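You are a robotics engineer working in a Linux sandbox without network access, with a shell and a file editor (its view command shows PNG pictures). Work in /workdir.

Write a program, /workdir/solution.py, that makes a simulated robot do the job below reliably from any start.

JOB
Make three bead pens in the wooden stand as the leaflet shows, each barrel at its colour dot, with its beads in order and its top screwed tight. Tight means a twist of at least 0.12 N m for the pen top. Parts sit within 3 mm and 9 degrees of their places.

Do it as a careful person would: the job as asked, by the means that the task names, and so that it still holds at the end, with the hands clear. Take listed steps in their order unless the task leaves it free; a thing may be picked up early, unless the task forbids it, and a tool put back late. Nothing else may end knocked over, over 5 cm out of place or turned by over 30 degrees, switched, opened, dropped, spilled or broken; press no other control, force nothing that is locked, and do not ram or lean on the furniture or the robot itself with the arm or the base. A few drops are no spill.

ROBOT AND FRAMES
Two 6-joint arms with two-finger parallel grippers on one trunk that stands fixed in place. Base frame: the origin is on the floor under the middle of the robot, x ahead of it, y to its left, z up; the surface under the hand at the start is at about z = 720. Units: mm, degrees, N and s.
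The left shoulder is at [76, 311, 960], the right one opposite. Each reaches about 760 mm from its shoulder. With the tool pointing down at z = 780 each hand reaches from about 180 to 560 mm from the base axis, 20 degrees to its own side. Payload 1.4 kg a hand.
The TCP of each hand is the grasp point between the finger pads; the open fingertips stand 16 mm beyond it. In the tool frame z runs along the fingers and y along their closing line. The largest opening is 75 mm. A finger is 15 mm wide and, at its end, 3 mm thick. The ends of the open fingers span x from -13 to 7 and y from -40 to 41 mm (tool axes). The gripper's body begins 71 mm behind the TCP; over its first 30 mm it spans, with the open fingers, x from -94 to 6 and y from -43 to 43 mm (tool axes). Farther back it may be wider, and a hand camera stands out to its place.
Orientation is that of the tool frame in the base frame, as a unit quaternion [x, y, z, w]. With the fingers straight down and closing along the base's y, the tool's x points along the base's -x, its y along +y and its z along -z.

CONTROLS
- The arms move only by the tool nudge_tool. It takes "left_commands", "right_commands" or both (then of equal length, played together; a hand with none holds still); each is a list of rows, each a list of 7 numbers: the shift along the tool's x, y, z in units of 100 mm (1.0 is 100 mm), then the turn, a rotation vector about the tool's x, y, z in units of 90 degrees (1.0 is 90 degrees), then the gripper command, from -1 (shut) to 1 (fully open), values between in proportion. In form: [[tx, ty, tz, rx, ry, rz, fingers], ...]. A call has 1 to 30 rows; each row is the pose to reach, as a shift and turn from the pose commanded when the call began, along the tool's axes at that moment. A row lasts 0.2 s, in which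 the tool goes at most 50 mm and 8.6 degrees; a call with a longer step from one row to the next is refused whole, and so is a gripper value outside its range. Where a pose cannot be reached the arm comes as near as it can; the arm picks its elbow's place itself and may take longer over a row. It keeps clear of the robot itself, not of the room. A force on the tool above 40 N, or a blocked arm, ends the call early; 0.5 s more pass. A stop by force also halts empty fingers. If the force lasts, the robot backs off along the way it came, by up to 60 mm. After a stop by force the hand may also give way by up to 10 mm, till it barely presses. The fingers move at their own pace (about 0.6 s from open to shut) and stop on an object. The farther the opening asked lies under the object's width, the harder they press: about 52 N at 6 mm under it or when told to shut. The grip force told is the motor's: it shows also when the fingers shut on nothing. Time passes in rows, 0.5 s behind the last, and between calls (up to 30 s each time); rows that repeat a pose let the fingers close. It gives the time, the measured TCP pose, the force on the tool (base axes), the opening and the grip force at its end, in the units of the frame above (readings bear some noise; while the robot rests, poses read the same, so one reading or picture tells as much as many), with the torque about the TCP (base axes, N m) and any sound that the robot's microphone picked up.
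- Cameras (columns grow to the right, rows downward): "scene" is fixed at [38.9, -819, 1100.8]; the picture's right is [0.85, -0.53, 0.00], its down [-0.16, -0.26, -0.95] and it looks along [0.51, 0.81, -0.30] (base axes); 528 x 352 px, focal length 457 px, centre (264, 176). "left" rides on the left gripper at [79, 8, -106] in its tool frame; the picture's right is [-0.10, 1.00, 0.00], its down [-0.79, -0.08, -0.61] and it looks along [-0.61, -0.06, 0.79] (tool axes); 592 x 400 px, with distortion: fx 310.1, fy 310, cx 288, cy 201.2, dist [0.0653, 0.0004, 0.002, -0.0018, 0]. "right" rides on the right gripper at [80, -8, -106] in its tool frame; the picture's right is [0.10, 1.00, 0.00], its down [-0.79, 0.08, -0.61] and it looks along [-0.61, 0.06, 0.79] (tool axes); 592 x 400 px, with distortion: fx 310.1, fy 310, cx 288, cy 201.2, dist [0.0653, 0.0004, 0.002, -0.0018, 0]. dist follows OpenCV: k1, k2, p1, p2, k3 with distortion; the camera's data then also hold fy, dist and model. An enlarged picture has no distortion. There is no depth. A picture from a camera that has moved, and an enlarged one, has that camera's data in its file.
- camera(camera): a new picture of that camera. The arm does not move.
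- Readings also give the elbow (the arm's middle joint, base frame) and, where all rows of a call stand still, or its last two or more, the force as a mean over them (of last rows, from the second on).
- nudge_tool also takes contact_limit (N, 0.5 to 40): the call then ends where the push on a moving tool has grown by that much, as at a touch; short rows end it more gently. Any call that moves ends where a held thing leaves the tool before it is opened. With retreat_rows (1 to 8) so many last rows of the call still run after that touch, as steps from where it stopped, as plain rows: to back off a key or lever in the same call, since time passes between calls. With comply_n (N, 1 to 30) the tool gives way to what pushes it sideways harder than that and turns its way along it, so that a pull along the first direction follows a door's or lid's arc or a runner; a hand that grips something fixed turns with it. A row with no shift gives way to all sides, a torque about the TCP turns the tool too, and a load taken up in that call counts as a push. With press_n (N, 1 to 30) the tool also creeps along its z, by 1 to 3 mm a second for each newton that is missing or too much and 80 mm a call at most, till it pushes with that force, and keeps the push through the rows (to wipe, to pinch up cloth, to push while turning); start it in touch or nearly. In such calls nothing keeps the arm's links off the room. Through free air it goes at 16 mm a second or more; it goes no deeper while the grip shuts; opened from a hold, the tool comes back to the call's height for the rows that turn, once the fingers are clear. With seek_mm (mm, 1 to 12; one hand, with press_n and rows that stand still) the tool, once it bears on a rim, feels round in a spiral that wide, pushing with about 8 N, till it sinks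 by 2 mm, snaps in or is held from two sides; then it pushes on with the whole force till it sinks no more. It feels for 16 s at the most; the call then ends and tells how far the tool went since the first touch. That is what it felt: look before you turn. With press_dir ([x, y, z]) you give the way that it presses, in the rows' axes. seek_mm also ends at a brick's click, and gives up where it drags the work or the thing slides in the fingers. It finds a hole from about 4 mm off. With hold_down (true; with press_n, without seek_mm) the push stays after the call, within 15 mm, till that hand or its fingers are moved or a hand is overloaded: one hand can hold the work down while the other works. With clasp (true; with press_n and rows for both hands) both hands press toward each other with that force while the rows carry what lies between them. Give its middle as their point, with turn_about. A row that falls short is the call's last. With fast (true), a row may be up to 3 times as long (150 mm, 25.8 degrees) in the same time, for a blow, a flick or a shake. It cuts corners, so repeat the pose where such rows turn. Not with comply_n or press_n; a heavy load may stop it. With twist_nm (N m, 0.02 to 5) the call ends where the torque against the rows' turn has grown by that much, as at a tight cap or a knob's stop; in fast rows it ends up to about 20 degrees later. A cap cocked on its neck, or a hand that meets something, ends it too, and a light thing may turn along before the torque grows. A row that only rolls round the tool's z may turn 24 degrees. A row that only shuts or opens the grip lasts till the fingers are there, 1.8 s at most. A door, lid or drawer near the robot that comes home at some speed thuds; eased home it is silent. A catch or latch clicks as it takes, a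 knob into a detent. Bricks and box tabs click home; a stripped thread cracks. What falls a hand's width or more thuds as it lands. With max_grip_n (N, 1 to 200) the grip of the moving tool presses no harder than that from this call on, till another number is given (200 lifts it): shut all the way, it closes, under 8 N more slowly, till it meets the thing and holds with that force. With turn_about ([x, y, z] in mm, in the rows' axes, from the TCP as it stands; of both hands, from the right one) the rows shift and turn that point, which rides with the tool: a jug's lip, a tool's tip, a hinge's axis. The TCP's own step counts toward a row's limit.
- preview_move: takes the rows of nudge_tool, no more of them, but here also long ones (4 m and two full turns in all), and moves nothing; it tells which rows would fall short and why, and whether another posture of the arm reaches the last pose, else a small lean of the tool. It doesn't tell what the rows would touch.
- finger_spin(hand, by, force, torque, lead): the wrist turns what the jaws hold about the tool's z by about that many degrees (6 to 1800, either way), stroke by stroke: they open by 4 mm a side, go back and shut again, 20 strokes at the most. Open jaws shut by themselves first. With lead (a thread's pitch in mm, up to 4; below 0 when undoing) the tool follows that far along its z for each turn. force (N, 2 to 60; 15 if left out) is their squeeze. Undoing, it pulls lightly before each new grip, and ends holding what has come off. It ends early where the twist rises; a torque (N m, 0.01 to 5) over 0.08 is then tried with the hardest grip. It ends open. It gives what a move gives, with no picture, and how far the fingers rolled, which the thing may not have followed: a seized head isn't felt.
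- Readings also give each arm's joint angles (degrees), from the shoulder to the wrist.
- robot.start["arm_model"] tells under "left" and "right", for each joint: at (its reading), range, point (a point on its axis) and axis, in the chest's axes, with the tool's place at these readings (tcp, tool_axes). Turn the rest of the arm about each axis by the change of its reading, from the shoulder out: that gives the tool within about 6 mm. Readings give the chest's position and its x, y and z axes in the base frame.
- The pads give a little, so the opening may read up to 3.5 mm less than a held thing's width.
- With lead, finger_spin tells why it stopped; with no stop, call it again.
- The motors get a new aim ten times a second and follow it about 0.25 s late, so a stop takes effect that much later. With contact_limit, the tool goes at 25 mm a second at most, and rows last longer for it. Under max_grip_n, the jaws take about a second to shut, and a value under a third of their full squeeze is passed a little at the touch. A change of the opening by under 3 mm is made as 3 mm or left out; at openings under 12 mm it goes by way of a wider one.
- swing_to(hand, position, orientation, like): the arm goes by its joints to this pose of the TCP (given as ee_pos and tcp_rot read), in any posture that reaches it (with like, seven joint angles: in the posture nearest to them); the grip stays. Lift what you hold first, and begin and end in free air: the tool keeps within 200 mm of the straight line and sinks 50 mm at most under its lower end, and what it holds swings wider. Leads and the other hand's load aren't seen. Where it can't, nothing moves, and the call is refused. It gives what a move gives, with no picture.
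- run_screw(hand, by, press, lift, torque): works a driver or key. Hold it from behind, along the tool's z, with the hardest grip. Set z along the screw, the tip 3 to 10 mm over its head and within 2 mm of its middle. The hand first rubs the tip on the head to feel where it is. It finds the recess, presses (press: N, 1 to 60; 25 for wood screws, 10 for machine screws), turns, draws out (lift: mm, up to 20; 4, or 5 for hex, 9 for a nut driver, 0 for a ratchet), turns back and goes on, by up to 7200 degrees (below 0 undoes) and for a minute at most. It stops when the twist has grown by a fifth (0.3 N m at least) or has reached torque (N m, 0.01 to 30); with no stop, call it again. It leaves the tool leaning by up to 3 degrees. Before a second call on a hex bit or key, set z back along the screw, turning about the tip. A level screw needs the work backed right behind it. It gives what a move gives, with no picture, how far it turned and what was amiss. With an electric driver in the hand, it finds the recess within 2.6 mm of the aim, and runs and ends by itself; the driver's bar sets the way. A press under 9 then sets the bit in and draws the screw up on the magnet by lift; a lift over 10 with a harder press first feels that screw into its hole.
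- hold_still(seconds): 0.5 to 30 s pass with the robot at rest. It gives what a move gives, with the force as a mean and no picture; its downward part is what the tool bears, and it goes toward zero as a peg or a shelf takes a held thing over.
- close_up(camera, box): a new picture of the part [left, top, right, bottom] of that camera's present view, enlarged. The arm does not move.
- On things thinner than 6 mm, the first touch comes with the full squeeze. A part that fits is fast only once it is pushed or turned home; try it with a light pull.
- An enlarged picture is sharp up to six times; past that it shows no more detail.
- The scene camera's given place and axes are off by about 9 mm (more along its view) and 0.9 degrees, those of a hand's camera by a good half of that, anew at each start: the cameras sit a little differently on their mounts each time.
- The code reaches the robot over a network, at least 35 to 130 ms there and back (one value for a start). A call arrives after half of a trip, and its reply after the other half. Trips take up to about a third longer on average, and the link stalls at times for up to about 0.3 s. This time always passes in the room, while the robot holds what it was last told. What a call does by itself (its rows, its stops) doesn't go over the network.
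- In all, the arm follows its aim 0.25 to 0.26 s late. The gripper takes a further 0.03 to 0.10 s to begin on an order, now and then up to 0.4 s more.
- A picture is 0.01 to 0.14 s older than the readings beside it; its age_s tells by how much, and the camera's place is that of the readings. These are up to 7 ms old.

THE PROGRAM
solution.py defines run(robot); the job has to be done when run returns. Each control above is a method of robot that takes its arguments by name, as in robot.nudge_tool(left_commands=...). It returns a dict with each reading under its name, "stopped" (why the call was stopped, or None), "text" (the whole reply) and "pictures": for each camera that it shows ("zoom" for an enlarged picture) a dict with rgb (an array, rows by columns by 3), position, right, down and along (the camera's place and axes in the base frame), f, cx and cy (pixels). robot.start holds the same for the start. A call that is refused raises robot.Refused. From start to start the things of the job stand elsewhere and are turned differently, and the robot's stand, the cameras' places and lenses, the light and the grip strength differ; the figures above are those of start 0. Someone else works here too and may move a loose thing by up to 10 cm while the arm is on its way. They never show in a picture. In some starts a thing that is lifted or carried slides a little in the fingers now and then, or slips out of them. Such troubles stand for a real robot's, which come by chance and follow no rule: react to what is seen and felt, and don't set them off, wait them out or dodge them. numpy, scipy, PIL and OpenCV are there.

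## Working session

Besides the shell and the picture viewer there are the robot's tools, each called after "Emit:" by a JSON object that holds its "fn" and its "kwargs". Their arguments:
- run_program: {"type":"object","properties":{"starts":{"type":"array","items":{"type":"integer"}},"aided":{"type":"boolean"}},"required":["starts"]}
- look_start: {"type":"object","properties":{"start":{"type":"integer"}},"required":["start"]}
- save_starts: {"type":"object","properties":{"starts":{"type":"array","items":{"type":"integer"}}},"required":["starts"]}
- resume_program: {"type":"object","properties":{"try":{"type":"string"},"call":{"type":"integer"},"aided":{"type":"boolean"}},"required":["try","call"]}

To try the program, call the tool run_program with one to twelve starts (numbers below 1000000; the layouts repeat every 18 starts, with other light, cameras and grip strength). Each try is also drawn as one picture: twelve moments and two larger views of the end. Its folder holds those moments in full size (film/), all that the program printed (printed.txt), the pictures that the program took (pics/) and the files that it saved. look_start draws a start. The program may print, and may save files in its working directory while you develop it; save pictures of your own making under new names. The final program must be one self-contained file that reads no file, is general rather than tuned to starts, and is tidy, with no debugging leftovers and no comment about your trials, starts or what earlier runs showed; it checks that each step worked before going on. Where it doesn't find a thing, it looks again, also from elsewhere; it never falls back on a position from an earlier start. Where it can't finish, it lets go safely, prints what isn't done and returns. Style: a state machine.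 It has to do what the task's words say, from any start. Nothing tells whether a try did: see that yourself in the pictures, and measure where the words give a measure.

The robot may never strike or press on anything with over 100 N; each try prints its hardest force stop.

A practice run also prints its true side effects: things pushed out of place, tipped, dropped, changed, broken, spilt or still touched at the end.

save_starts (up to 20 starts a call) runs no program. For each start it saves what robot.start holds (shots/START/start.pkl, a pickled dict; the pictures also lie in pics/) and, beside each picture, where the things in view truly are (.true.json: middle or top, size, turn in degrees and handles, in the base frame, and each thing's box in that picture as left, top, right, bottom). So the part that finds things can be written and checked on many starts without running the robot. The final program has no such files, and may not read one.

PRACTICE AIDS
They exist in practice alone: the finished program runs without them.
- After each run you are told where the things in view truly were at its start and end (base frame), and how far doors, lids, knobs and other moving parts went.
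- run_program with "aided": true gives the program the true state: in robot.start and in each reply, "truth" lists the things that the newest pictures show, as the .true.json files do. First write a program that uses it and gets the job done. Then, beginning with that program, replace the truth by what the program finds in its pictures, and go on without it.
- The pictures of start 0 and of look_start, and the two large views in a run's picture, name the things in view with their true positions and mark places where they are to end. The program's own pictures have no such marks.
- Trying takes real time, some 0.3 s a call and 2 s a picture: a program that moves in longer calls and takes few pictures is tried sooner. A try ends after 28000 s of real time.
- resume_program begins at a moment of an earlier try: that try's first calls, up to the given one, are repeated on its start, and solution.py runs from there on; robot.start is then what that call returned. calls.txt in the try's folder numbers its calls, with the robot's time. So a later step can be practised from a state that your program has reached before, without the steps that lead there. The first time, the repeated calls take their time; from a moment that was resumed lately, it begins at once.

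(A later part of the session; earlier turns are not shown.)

```bash
cd /workdir && ls -la . src dev && wc -l src/*.py && cat src/00_head.py src/05_things.py src/10_arm.py
```

```text
.:
total 160
drwxr-xr-x  9 agent agent   4096 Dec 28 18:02 .
drwxr-xr-x 22 root  root    4096 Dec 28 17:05 ..
drwxr-xr-x  2 agent agent   4096 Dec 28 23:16 __pycache__
-rwxr-xr-x  1 agent agent     97 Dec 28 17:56 b.sh
drwxr-xr-x  2 agent agent   4096 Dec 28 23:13 dev
-rw-r--r--  1 agent agent    689 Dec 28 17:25 mont.py
drwxr-xr-x  2 agent agent   4096 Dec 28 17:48 pics
drwxr-xr-x 60 agent agent   4096 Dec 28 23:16 runs
drwxr-xr-x 20 agent agent   4096 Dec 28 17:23 shots
-rw-r--r--  1 agent agent 113893 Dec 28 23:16 solution.py
drwxr-xr-x  2 agent agent   4096 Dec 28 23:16 src
drwxr-xr-x  3 agent agent   4096 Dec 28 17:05 start0

dev:
total 248
drwxr-xr-x 2 agent agent   4096 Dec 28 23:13 .
drwxr-xr-x 9 agent agent   4096 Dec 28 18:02 ..
-rw-r--r-- 1 agent agent   1770 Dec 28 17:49 an1.py
-rw-r--r-- 1 agent agent   2705 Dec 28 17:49 an2.py
-rw-r--r-- 1 agent agent   1624 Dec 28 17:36 arm0.py
-rw-r--r-- 1 agent agent 114945 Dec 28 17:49 cal.pkl
-rw-r--r-- 1 agent agent    524 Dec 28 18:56 calls.py
-rw-r--r-- 1 agent agent   1389 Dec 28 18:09 d1.py
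-rw-r--r-- 1 agent agent   2156 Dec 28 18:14 d2.py
-rw-r--r-- 1 agent agent   1222 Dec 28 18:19 d3.py
-rw-r--r-- 1 agent agent   2533 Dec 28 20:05 data.py
-rw-r--r-- 1 agent agent   3319 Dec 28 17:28 devlib.py
-rw-r--r-- 1 agent agent    723 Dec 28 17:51 e1.py
-rw-r--r-- 1 agent agent   4307 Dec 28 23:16 hooks.py
-rw-r--r-- 1 agent agent    507 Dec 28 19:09 jl.py
-rw-r--r-- 1 agent agent   1245 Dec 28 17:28 kin.py
-rw-r--r-- 1 agent agent   2212 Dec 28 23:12 ld.py
-rw-r--r-- 1 agent agent    944 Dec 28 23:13 ld2.py
-rw-r--r-- 1 agent agent   2074 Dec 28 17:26 lib0.py
-rw-r--r-- 1 agent agent    888 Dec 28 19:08 pics.py
-rw-r--r-- 1 agent agent    856 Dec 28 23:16 r1.py
-rw-r--r-- 1 agent agent    650 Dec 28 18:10 sheet.py
-rw-r--r-- 1 agent agent   1514 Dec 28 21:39 st1.py
-rw-r--r-- 1 agent agent   1186 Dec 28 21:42 st2.py
-rw-r--r-- 1 agent agent   2844 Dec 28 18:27 t_barrel.py
-rw-r--r-- 1 agent agent   2027 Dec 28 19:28 t_barrel0.py
-rw-r--r-- 1 agent agent   5196 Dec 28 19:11 t_bead.py
-rw-r--r-- 1 agent agent   1092 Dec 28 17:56 t_motion.py
-rw-r--r-- 1 agent agent   1566 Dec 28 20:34 t_pen.py
-rw-r--r-- 1 agent agent    904 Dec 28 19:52 t_screw.py
-rw-r--r-- 1 agent agent    738 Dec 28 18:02 t_survey.py
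-rw-r--r-- 1 agent agent    429 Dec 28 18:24 t_survey2.py

src:
total 136
drwxr-xr-x 2 agent agent  4096 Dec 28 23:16 .
drwxr-xr-x 9 agent agent  4096 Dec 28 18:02 ..
-rw-r--r-- 1 agent agent  2040 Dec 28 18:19 00_head.py
-rw-r--r-- 1 agent agent  3698 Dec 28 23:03 05_things.py
-rw-r--r-- 1 agent agent 18077 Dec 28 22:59 10_arm.py
-rw-r--r-- 1 agent agent  8830 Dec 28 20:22 20_view.py
-rw-r--r-- 1 agent agent 13986 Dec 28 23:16 30_find.py
-rw-r--r-- 1 agent agent  3974 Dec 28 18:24 40_calibrate.py
-rw-r--r-- 1 agent agent  9541 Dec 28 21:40 50_room.py
-rw-r--r-- 1 agent agent  9245 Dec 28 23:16 55_grips.py
-rw-r--r-- 1 agent agent 12746 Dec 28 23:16 60_survey.py
-rw-r--r-- 1 agent agent 19765 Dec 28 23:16 70_work.py
-rw-r--r-- 1 agent agent  6828 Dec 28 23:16 80_job.py
    73 src/00_head.py
   107 src/05_things.py
   372 src/10_arm.py
   185 src/20_view.py
   272 src/30_find.py
    81 src/40_calibrate.py
   217 src/50_room.py
   190 src/55_grips.py
   257 src/60_survey.py
   385 src/70_work.py
   168 src/80_job.py
  2307 total
"""Makes three bead pens in the wooden stand, in the order of the leaflet.

Units are mm and degrees, in the robot's base frame.
"""
import itertools
from dataclasses import dataclass, field
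from functools import cached_property

import cv2
import numpy as np
from scipy.spatial import cKDTree
from scipy.spatial.transform import Rotation

UP = np.array([0.0, 0.0, 1.0])


class Trouble(Exception):
    """A step did not work; the state machine decides what follows."""


def unit(v):
    return v / np.linalg.norm(v, axis=-1, keepdims=True)


def wrap(angle, period=360.0):
    return (angle + period / 2) % period - period / 2


def heading(v):
    return np.degrees(np.arctan2(v[..., 1], v[..., 0]))


def level(angle):
    """The level unit vector with this heading."""
    a = np.radians(angle)
    return np.stack([np.cos(a), np.sin(a), np.zeros_like(a)], axis=-1)


def turn(axis, angle):
    """Rotation matrices about one unit axis, for one angle or many."""
    x, y, z = axis
    cross = np.array([[0, -z, y], [z, 0, -x], [-y, x, 0]])
    a = np.radians(np.asarray(angle, float))[..., None, None]
    return np.eye(3) + np.sin(a) * cross + (1 - np.cos(a)) * (cross @ cross)


def spin(rotvec):
    return Rotation.from_rotvec(rotvec, degrees=True).as_matrix()


def rotvec(matrix):
    return Rotation.from_matrix(matrix).as_rotvec(degrees=True)


def frame(axis):
    """The least turn that takes the upright to this axis."""
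    hinge = np.cross(UP, axis) + [1e-9, 0, 0]
    return turn(unit(hinge), np.degrees(np.arccos(np.clip(axis[2], -1, 1))))


def circle(radius, z=0.0, count=24, start=0.0):
    return radius * level(start + np.arange(count) * 360 / count) + z * UP


def attitude(yaw, tilt):
    """Tool axes with level jaws and the fingers leaning from straight down toward the heading yaw."""
    return turn(UP, yaw) @ turn((0, -1, 0), tilt) @ np.diag([-1.0, 1.0, -1.0])


def yaw_and_tilt(axes):
    yaw = heading(axes[:, 1]) - 90
    return wrap(yaw), np.degrees(np.arctan2(axes[:, 2] @ level(yaw), -axes[2, 2]))


# ---------------------------------------------------------------- the things of the job

TABLE_Z = 720.0
MAT_Z = 726.0
BENCH = np.array([[140.0, -640.0], [760.0, 640.0]])


@dataclass(frozen=True)
class Shape:
    """A part with its axis along z: the profile lists (radius, height above its middle)."""
    width: float
    height: float
    profile: tuple
    sides: int = 24

    def hull(self, facing=0.0):
        return np.vstack([circle(r, z, self.sides, facing + 180 / self.sides) for r, z in self.profile])

    @property
    def mouth(self):
        """How far from the middle the bore begins."""
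        return self.height / 2 - 0.7


def mirrored(*profile):
    return tuple((r, side * z) for r, z in profile for side in (1, -1))


ROUND = Shape(16.0, 14.0, mirrored((8, 0), (7.7, 2.1), (6.9, 4.0), (5.6, 5.7), (3.9, 7)))
FACETED = Shape(16.0, 14.0, mirrored((9.2, 1.0), (5.0, 7)), 6)
FLAT = Shape(18.0, 8.0, mirrored((9, 1.4), (7.4, 2.9), (4.5, 4)))
CAP = Shape(12.0, 14.0, ((6.1, -7), (6.1, 4.3), (5.5, 5.8), (4.2, 7)), 12)
BORE = 1.9

# Shape and colour (relative to the mat) of each kind of loose part.
KINDS = {
    "white": (ROUND, (0.98, 1.02, 1.12)),
    "red": (ROUND, (0.80, 0.15, 0.17)),
    "blue": (ROUND, (0.20, 0.39, 0.89)),
    "yellow": (ROUND, (0.98, 0.89, 0.22)),
    "green": (ROUND, (0.29, 0.66, 0.35)),
    "pink": (FACETED, (0.99, 0.62, 0.86)),
    "teal": (FACETED, (0.16, 0.60, 0.65)),
    "purple": (FACETED, (0.52, 0.29, 0.84)),
    "gold": (FLAT, (0.99, 0.90, 0.46)),
    "black": (FLAT, (0.21, 0.21, 0.24)),
    "top": (CAP, (0.85, 0.83, 0.86)),
}

# What goes on each barrel, from the bottom up.
LEAFLET = {
    "pink": ("white", "pink", "gold", "red", "top"),
    "teal": ("blue", "gold", "white", "teal", "top"),
    "purple": ("purple", "yellow", "green", "black", "top"),
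}

STAND_TOP_Z = 766.0
SOCKET_FLOOR_Z = 732.0
SOCKET_RADIUS = 5.25
SOCKET_PITCH = 70.0
DOT_FROM_SOCKET = np.array([-27.0, 0.0, -15.0])
BARREL_RADIUS = 5.0
BARREL_LENGTH = 84.0
ROD_RADIUS = 1.5
ROD_LENGTH = 56.0
COLLAR = 4.0
NIB = 14.0

# Corners of what is fixed round the stand: x and y from its middle, z from the floor.
MAT = np.array([[-162, -419, TABLE_Z - 50], [116, 419, MAT_Z]])
TABLE = np.array([[-208, -900, TABLE_Z - 50], [400, 900, TABLE_Z]])
FIXTURES = np.array([
    [[-28, -106, MAT_Z], [28, 106, STAND_TOP_Z]],
    [[-35, -112, MAT_Z], [35, 112, MAT_Z + 10]],
    [[64, -347, MAT_Z], [96, -193, MAT_Z + 24]],
    [[-90, 480, TABLE_Z], [170, 720, TABLE_Z + 110]],
    [[215, -900, TABLE_Z], [600, 900, TABLE_Z + 380]],
])
RACK = np.array([80.0, -270.0, MAT_Z])
PINS = np.array([(x, y, MAT_Z) for x in (-110, -50, 10) for y in (190, 245, 300)])

# The slab that the arms stand on, with the margin that the robot keeps from it.
PLATE = np.array([[-200, -430, 803], [161, 430, 861]])

# A finger in the tool's frame: the rear corner of its tip, and (z, x of its front edge, thickness) up to its root.
FINGERTIP = np.array([6.0, 1.4, 16.0])
HEEL = FINGERTIP * [1, 0, 1]
TIP_WIDTH = 11.0
FINGER = ((16, -5, 3), (12, -9, 4), (7, -14, 5.5), (0, -21, 7), (-7, -28, 9.5), (-14, -35, 13), (-21, -42, 16.5),
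          (-29, -51, 20), (-36, -61, 23), (-44, -78, 27), (-51, -92, 29), (-62, -92, 29))

# How far under its neck a barrel is carried.
BARREL_GRIP = 15.0

# Where between the pads a barrel is held still, and at which tilt and height.
HOLD_POINT = np.array([1.0, 0.0, 12.0])
HOLD_TILT = 71.0
HOLD_Z = 786.0

# How far below a top's middle the fingers reach when they turn it, and how wide they open to go back.
TURN_RISE = 4.0
TURN_OPENING = 21.0

# The twist that makes a top tight, N m, and the most that a top is turned in one go.
TIGHT = 0.12
MOST_TURN = 2300.0

# ---------------------------------------------------------------- arms

JOINTS = [0, 1, 3, 4, 5, 6]
BACKLASH = np.array([0.15, 0.04, 0.03, 0.03, 0.07, 0.05])
FRICTION_LAG = np.array([0.40, 1.20, 0.70, 0.85, 0.70, 0.70])
PULSE_LIMIT = np.array([0.0, 0.55, 0.45, 0.55, 0.55, 0.55])
FULL_OPENING = 75.0
STRETCHED = 68.0


class Chain:
    """Kinematics of one arm; every method takes one set of joint angles or many."""

    def __init__(self, model, chest, chest_axes):
        self.zero = np.array(model["at"])[JOINTS]
        self.limits = np.array(model["range"])[JOINTS]
        self.points = chest + np.array(model["point"])[JOINTS] @ chest_axes
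        self.axes = unit(np.array(model["axis"])[JOINTS] @ chest_axes)
        self.tcp = chest + np.array(model["tcp"]) @ chest_axes
        self.tool = Rotation.from_matrix((np.array(model["tool_axes"]) @ chest_axes).T).as_matrix()
        self.base = self.points[0] * [1, 1, 0]

    def links(self, q):
        rot, shift = np.broadcast_to(np.eye(3), q.shape[:-1] + (3, 3)), 0.0
        axes, points = [], []
        for j in range(6):
            axes.append(rot @ self.axes[j])
            points.append(rot @ self.points[j] + shift)
            rot = rot @ turn(self.axes[j], q[..., j] - self.zero[j])
            shift = points[j] - rot @ self.points[j]
        return rot @ self.tcp + shift, rot @ self.tool, np.stack(axes, -2), np.stack(points, -2)

    def pose(self, q):
        return self.links(q)[:2]

    def jacobian(self, q, point=np.zeros(3)):
        """Shift (mm) of a point of the tool and turn (degrees) of the tool per degree of each joint."""
        p, rot, axes, points = self.links(q)
        arms = (p + rot @ point)[..., None, :] - points
        return np.concatenate([np.radians(np.cross(axes, arms)), axes], -1).swapaxes(-1, -2)

    def load(self, q):
        """Rough torque of gravity on each joint, N m."""
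        p, rot, axes, points = self.links(q)
        masses = [(1, 1.2, points[..., 1:3, :].mean(-2)), (2, 1.0, points[..., 2:4, :].mean(-2)),
                  (3, 0.45, points[..., 4, :]), (5, 1.0, p + rot @ [-35.0, 0.0, -110.0])]
        return sum((np.arange(6) <= last) * (axes * np.cross(at[..., None, :] - points, -UP)).sum(-1) * kg
                   for last, kg, at in masses) * 9.81e-3

    def solve(self, p, rot):
        """Elbow-up joint angles for tool poses, and by how much they miss."""
        p, rot = np.asarray(p, float), np.asarray(rot, float)
        shape = np.broadcast_shapes(p.shape[:-1], rot.shape[:-2])
        q = np.broadcast_to([0.0, 25.0, 95.0, 30.0, 90.0, 0.0], shape + (6,)).copy()
        q[..., 0] = self.axes[0, 2] * heading(p - 120 * rot[..., 2] - self.base)
        weight = np.array([1, 1, 1, 4, 4, 4.0])
        for _ in range(40):
            at, axes = self.pose(q)
            twist = rotvec((rot @ axes.swapaxes(-1, -2)).reshape(-1, 3, 3)).reshape(shape + (3,))
            miss = np.concatenate([p - at, twist], -1) * weight
            if np.abs(miss).max() < 0.01:
                break
            jac = self.jacobian(q) * weight[:, None]
            normal = jac.swapaxes(-1, -2) @ jac + 0.02 * np.eye(6)
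            step = np.linalg.solve(normal, jac.swapaxes(-1, -2) @ miss[..., None])[..., 0]
            step *= 25 / np.maximum(np.abs(step).max(-1, keepdims=True), 25)
            q = np.clip(q + step, self.limits[:, 0], self.limits[:, 1])
        return q, np.linalg.norm(miss, axis=-1)


class Arm:
    """One arm with its gripper, driven joint by joint so that friction and sag can be made up for.

    q are the joint readings, aim the commanded joint angles, and errors the
    calibrated differences between the readings and the true arm.
    """

    # Joint offsets, joint flex, tool shift, camera shift, camera turn.
    USUAL_ERRORS = np.r_[np.zeros(6), 0, 0.04, 0.04, 0.3, 0.3, 0, np.zeros(9)]
    ERROR_SPREAD = np.r_[[0.7, 0.8, 1.0, 2.0, 2.0, 2.5], [1e-3, 0.05, 0.05, 0.4, 0.6, 1e-3],
                         [0.8] * 3, [6.0] * 3, [0.8] * 3]

    def __init__(self, robot, side):
        self.robot, self.side = robot, side
        self.sign = 1 if side == "left" else -1
        start = robot.start
        self.chain = Chain(start["arm_model"][side], np.array(start["chest position"]),
                           np.array(start["chest axes"]))
        picture = start["pictures"][side]
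        self.lens = {key: picture[key] for key in ("f", "cx", "cy")}
        self.frame_size = np.array(picture["rgb"].shape[1::-1])
        self.mount_at = self.chain.tool.T @ (picture["position"] - self.chain.tcp)
        self.mount_axes = self.chain.tool.T @ camera_axes(picture)
        self.white = np.array([205.0, 197.0, 185.0])
        self.errors = self.USUAL_ERRORS.copy()
        self.lag = np.array([-FRICTION_LAG, FRICTION_LAG])
        self.kick = np.zeros((2, 6))
        self.slack = np.zeros(6)
        self.q = self.chain.zero.copy()
        self.aim = self.q.copy()
        self.in_step = False
        self.read(start)
        self.opening = self.width

    # ---- readings

    def read(self, reply):
        self.reply = reply
        self.width = reply[self.side + "_grip_width"]
        self.squeeze = reply[self.side + "_grip_force"]
        self.force = np.array(reply[self.side + "_force"])
        self.torque = np.array(reply[self.side + "_ft_torque"])
        angles = np.array(reply[self.side + "_joint angles"])[JOINTS]
        axes = Rotation.from_quat(reply[self.side + "_tcp_rot"]).as_matrix()
        self.note(self.fit_joints(angles, np.array(reply[self.side + "_ee_pos"]), axes, 0.04))

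    def fit_joints(self, angles, p, axes, angle_noise):
        at, rot = self.chain.pose(angles)
        design = np.vstack([self.chain.jacobian(angles) / 0.06, np.eye(6) / angle_noise])
        miss = np.r_[p - at, rotvec(axes @ rot.T), np.zeros(6)] / 0.06
        return angles + np.linalg.lstsq(design, miss, rcond=None)[0]

    def note(self, q):
        self.slack = np.clip(self.slack + q - self.q, -BACKLASH, BACKLASH)
        self.q = q

    def bend(self, q, errors=None):
        errors = self.errors if errors is None else errors
        return errors[:6] + errors[6:12] * self.chain.load(q)

    def true_pose(self, q, errors=None):
        errors = self.errors if errors is None else errors
        p, rot = self.chain.pose(q + self.bend(q, errors))
        return p + rot @ errors[12:15], rot

    def camera_pose(self, q, errors=None):
        errors = self.errors if errors is None else errors
        p, rot = self.true_pose(q, errors)
        return p + rot @ (self.mount_at + errors[15:18]), rot @ self.mount_axes @ spin(errors[18:21])

    def pose(self):
        return self.true_pose(self.q - self.slack)

    def locate(self, point):
        p, rot = self.pose()
        return p + rot @ point

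    def joints_for(self, p, rot):
        q, miss = self.chain.solve(p - rot @ self.errors[12:15], rot)
        return q - self.bend(q), miss

    # ---- commands

    def rows(self, aims):
        p0, rot0 = self.chain.pose(self.aim)
        p, rot = self.chain.pose(np.asarray(aims))
        jaws = np.full(len(p), np.clip(2 * self.opening / FULL_OPENING - 1, -1, 1))
        return np.c_[(p - p0) @ rot0 / 100, rotvec(rot0.T @ rot) / 90, jaws].tolist()

    def resync(self):
        """Makes the commanded pose known again, after a call that ended early or fell short."""
        aim = self.q + self.lag.mean(0)
        p, rot = self.chain.pose(aim)
        try:
            self.read(self.robot.swing_to(hand=self.side, position=p.tolist(),
                                          orientation=Rotation.from_matrix(rot).as_quat().tolist(),
                                          like=np.insert(aim, 2, 0).tolist()))
        except self.robot.Refused:
            pass
        self.aim, self.in_step = aim, True

    def play(self, aims, **options):
        """Runs the joint aims as rows; tells whether all of them were reached."""
        if not self.in_step:
            self.resync()
        aims = np.clip(aims, self.chain.limits[:, 0] + 0.2, self.chain.limits[:, 1] - 0.2)
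        rows, last = [], self.aim
        for aim in aims:
            (p0, p1), (rot0, rot1) = self.chain.pose(np.array([last, aim]))
            count = int(max(np.linalg.norm(p1 - p0) / 45, np.linalg.norm(rotvec(rot0.T @ rot1)) / 7.8)) + 1
            rows += [last + (aim - last) * k / count for k in range(1, count + 1)]
            last = aim
        for first in range(0, len(rows), 30):
            batch = rows[first:first + 30]
            reply = self.robot.nudge_tool(**{self.side + "_commands": self.rows(batch)}, **options)
            self.aim = batch[-1]
            self.read(reply)
            if reply["stopped"] or "out of reach" in reply["text"]:
                self.in_step = False
                return False
        return True

    def follow(self, path, opening=None, **options):
        """Follows a joint path, leading each joint by its friction lag; the fingers go to opening first."""
        aims, at, way = [], self.q.copy(), np.zeros(6)
        if opening is not None:
            self.opening, aims = opening, [self.aim] * 2
        for q in path:
            moves = np.abs(q - at) > 0.2
            way = np.where(moves, np.sign(q - at), way)
            at = np.where(moves, q, at)
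            aims.append(q + self.lead(way))
        before = self.q
        if not self.play(aims + [aims[-1]] * 2, **options):
            return False
        for j in np.flatnonzero(way):
            if len(path) < 3 or abs(path[-1][j] - path[-3][j]) > 0.3:
                if abs(self.q[j] - before[j]) > 0.3:
                    self.learn(j, way[j], self.aim[j] - self.q[j], 0.4)
                    self.slack[j] = way[j] * BACKLASH[j]
        return True

    def lead(self, way):
        return self.lag.mean(0) + way * (self.lag[1] - self.lag[0]) / 2

    def learn(self, j, way, lag, rate):
        change = rate * np.clip(lag - self.lag[int(way > 0), j], -0.8, 0.8)
        self.lag[int(way > 0), j] += change
        self.lag[int(way < 0), j] += change / 2
        middle, half = self.lag[:, j].mean(), np.ptp(self.lag[:, j]) / 2
        self.lag[:, j] = middle + np.array([-1, 1]) * np.clip(half, 0.5 * FRICTION_LAG[j], 1.7 * FRICTION_LAG[j])

    def resting_aim(self):
        """The nearest aim at which no joint is about to slip."""
        middle, half = self.lag.mean(0), (self.lag[1] - self.lag[0]) / 2
        return self.q + middle + np.clip(self.aim - self.q - middle, -0.3 * half, 0.3 * half)

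    def trim(self, step):
        """Turns joints by small steps: a short pulse makes a stuck joint slip only a little."""
        way, before = np.sign(step), self.q
        side = (way > 0).astype(int), np.arange(6)
        rest, edge = self.resting_aim(), self.q + self.lead(way)
        large = np.abs(step) > PULSE_LIMIT
        small = (way != 0) & ~large
        pulse = rest + (edge + way * self.kick[side] + step - rest) / 0.62
        held = np.where(large, edge + step - 0.08 * way * FRICTION_LAG, rest)
        after = np.where(large, edge + step - 0.4 * way * FRICTION_LAG, rest + step / 2)
        aims = [held] * (3 * large.any()) + [np.where(small, pulse, held), after, after]
        if not self.play(aims):
            return False
        moved = (self.q - before) * way
        for j in np.flatnonzero(large):
            self.learn(j, way[j], held[j] - self.q[j], 0.5)
        short = np.where(moved < 0.04, 0.18, np.clip(0.6 * (np.abs(step) - moved), -0.25, 0.1))
        self.kick[side] = np.clip(self.kick[side] + small * short, -0.6, 0.8)
        for j in np.flatnonzero((way == 0) & (np.abs(self.q - before) > 0.12)):
            self.lag[:, j] -= np.clip(self.q[j] - before[j], -0.25, 0.25)
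        return True

    def settle(self, goal, axes, point=np.zeros(3), way=UP, across=0.6, along=1.0, tries=14):
        """Brings a point of the tool to goal, within one tolerance along way and one across it."""
        scale = np.eye(6) / 2.5
        scale[:3, :3] = np.outer(way, way) / along + (np.eye(3) - np.outer(way, way)) / across
        effort = np.array([5.0, 2.5, 2.5, 0.8, 0.6, 1.0])
        least = np.array([0.25, 0.08, 0.12, 0.04, 0.04, 0.4])
        for _ in range(tries):
            p, rot = self.pose()
            miss = scale @ np.r_[goal - p - rot @ point, rotvec(axes @ rot.T)]
            rise = miss[:3] @ way
            if max(np.linalg.norm(miss[:3] - rise * way), abs(rise), np.abs(miss[3:]).max() / 1.3) < 1:
                return True
            jac = scale @ self.chain.jacobian(self.q, point)
            free = np.ones(6, bool)
            while True:
                step = np.linalg.solve((jac * free).T @ (jac * free) + np.diag(0.1 * effort ** 2),
                                       (jac * free).T @ miss)
                worth = np.where(free, np.abs(step) / least, np.inf)
                if worth.min() > 1 or free.sum() == 1:
                    break
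                free[worth.argmin()] = False
            if not self.trim(step + np.sign(step) * BACKLASH - free * self.slack):
                return False
        return False

    def arc(self, point, q=None):
        """How a point of the tool moves when the shoulder alone lowers it by 1 mm."""
        way = self.chain.jacobian(self.q if q is None else q, point)[:3, 1]
        return way / -way[2]

    def dip(self, depth, point, pace=2.5, again=False):
        """Lowers a point of the tool by the shoulder alone, so that no other joint slips; tells how far it went."""
        shoulder, height = np.arange(6) == 1, self.locate(point)[2]
        step = shoulder * depth / -self.chain.jacobian(self.q, point)[2, 1]
        edge = np.where(shoulder, self.q + self.lead(np.sign(step)), self.resting_aim())
        if self.q[2] < STRETCHED:
            edge[2] = self.q[2] - 0.25 * np.sign(depth)
        edge = self.aim if again else edge
        shares = np.linspace(0, 1, int(abs(depth) / pace) + 2)[1:]
        self.play([edge + share * step for share in np.r_[shares, 1.0]])
        return height - self.locate(point)[2]

    def hover(self, goal, rot, point, height, across, along=2.5):
        """Brings a point of the tool to where a dip by height will take it to goal."""
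        arc = self.arc(point, self.joints_for(goal - rot @ point, rot)[0])
        gate = goal - height * arc
        if np.linalg.norm(self.locate(point) - gate) > 8:
            self.go((gate - rot @ point, *yaw_and_tilt(rot)), pace=6)
        return self.settle(gate, rot, point, unit(arc), across, along)

    def sink(self, depth, point, patience=3):
        """Dips by depth even if the shoulder starts late; tells whether nothing stopped it."""
        gone = self.dip(depth, point, pace=2.0)
        while gone < depth - 0.8 and patience:
            step = self.dip(3.0, point, again=True)
            gone, patience = gone + step, patience - (step < 1.2)
        return patience > 0

    def touch_down(self, point, z):
        """Sinks a point of the tool to a height, and on from there until something stops it."""
        if self.sink(self.locate(point)[2] - z, point, 2):
            any(self.dip(3.0, point, again=True) < 1.2 for _ in range(4))

    def route(self, stops, pace=25.0):
        """Joint path through (position, yaw, tilt) stops, curving round the arm's base, and its misses."""
        def polar(p, yaw, tilt):
            out = p - self.chain.base
            return np.array([np.hypot(*out[:2]), heading(out), p[2], wrap(yaw - heading(out)), tilt])

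        p, rot = self.pose()
        last, knots = polar(p, *yaw_and_tilt(rot)), []
        for stop in stops:
            knot = polar(*stop)
            change = knot - last
            length = np.linalg.norm([change[0], np.radians(change[1]) * knot[0], change[2]])
            count = int(max(length / pace, np.hypot(change[1] + change[3], change[4]) / 5.5)) + 1
            knots += [last + change * k / count for k in range(1, count + 1)]
            last = knot
        radius, azimuth, z, yaw, tilt = np.array(knots).T
        points = self.chain.base + radius[:, None] * level(azimuth) + z[:, None] * UP
        return self.joints_for(points, attitude(azimuth + yaw, tilt))

    def go(self, *stops, pace=25.0, **options):
        return self.follow(self.route(stops, pace)[0], **options)

    def shift(self, step, pace=10.0):
        p, rot = self.pose()
        return self.go((p + step, *yaw_and_tilt(rot)), pace=pace)

    def pivot(self, centre, point, yaw, tilt, **options):
        """Turns the tool about the upright through centre, where a point of it stays."""
        start = yaw_and_tilt(self.pose()[1])[0]
        sweep = wrap(yaw - start)
        rot = attitude(start + np.linspace(0, sweep, int(abs(sweep) / 7) + 2)[1:], tilt)
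        return self.follow(self.joints_for(centre - rot @ point, rot)[0], **options)

    def grip(self, opening, **options):
        self.opening = opening
        return self.play([self.resting_aim()] * 3, **options)

    def twist(self, centre):
        """The torque on the tool about the upright through centre, N m."""
        return self.torque[2] + np.cross(self.pose()[0] - centre, self.force)[2] / 1000

    # ---- pictures

    def look(self, zoom=1.0, at=None, centre=None):
        """A picture without distortion, enlarged round a point of the room or a pixel of the full view."""
        half = self.frame_size / zoom / 2
        if at is not None:
            p, axes = self.camera_pose(self.q - self.slack)
            local = (at - p) @ axes
            centre = [self.lens["cx"], self.lens["cy"]] + self.lens["f"] * local[:2] / max(local[2], 1.0)
        centre = np.clip(half if centre is None else centre, half, self.frame_size - half)
        box = np.rint(np.r_[centre - half, centre + half]).astype(int).tolist()
        picture = self.robot.close_up(camera=self.side, box=box)["pictures"]["zoom"]
        return View(self, self.q - self.slack, picture)


def camera_axes(picture):
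    return Rotation.from_matrix(np.c_[picture["right"], picture["down"], picture["along"]]).as_matrix()
```

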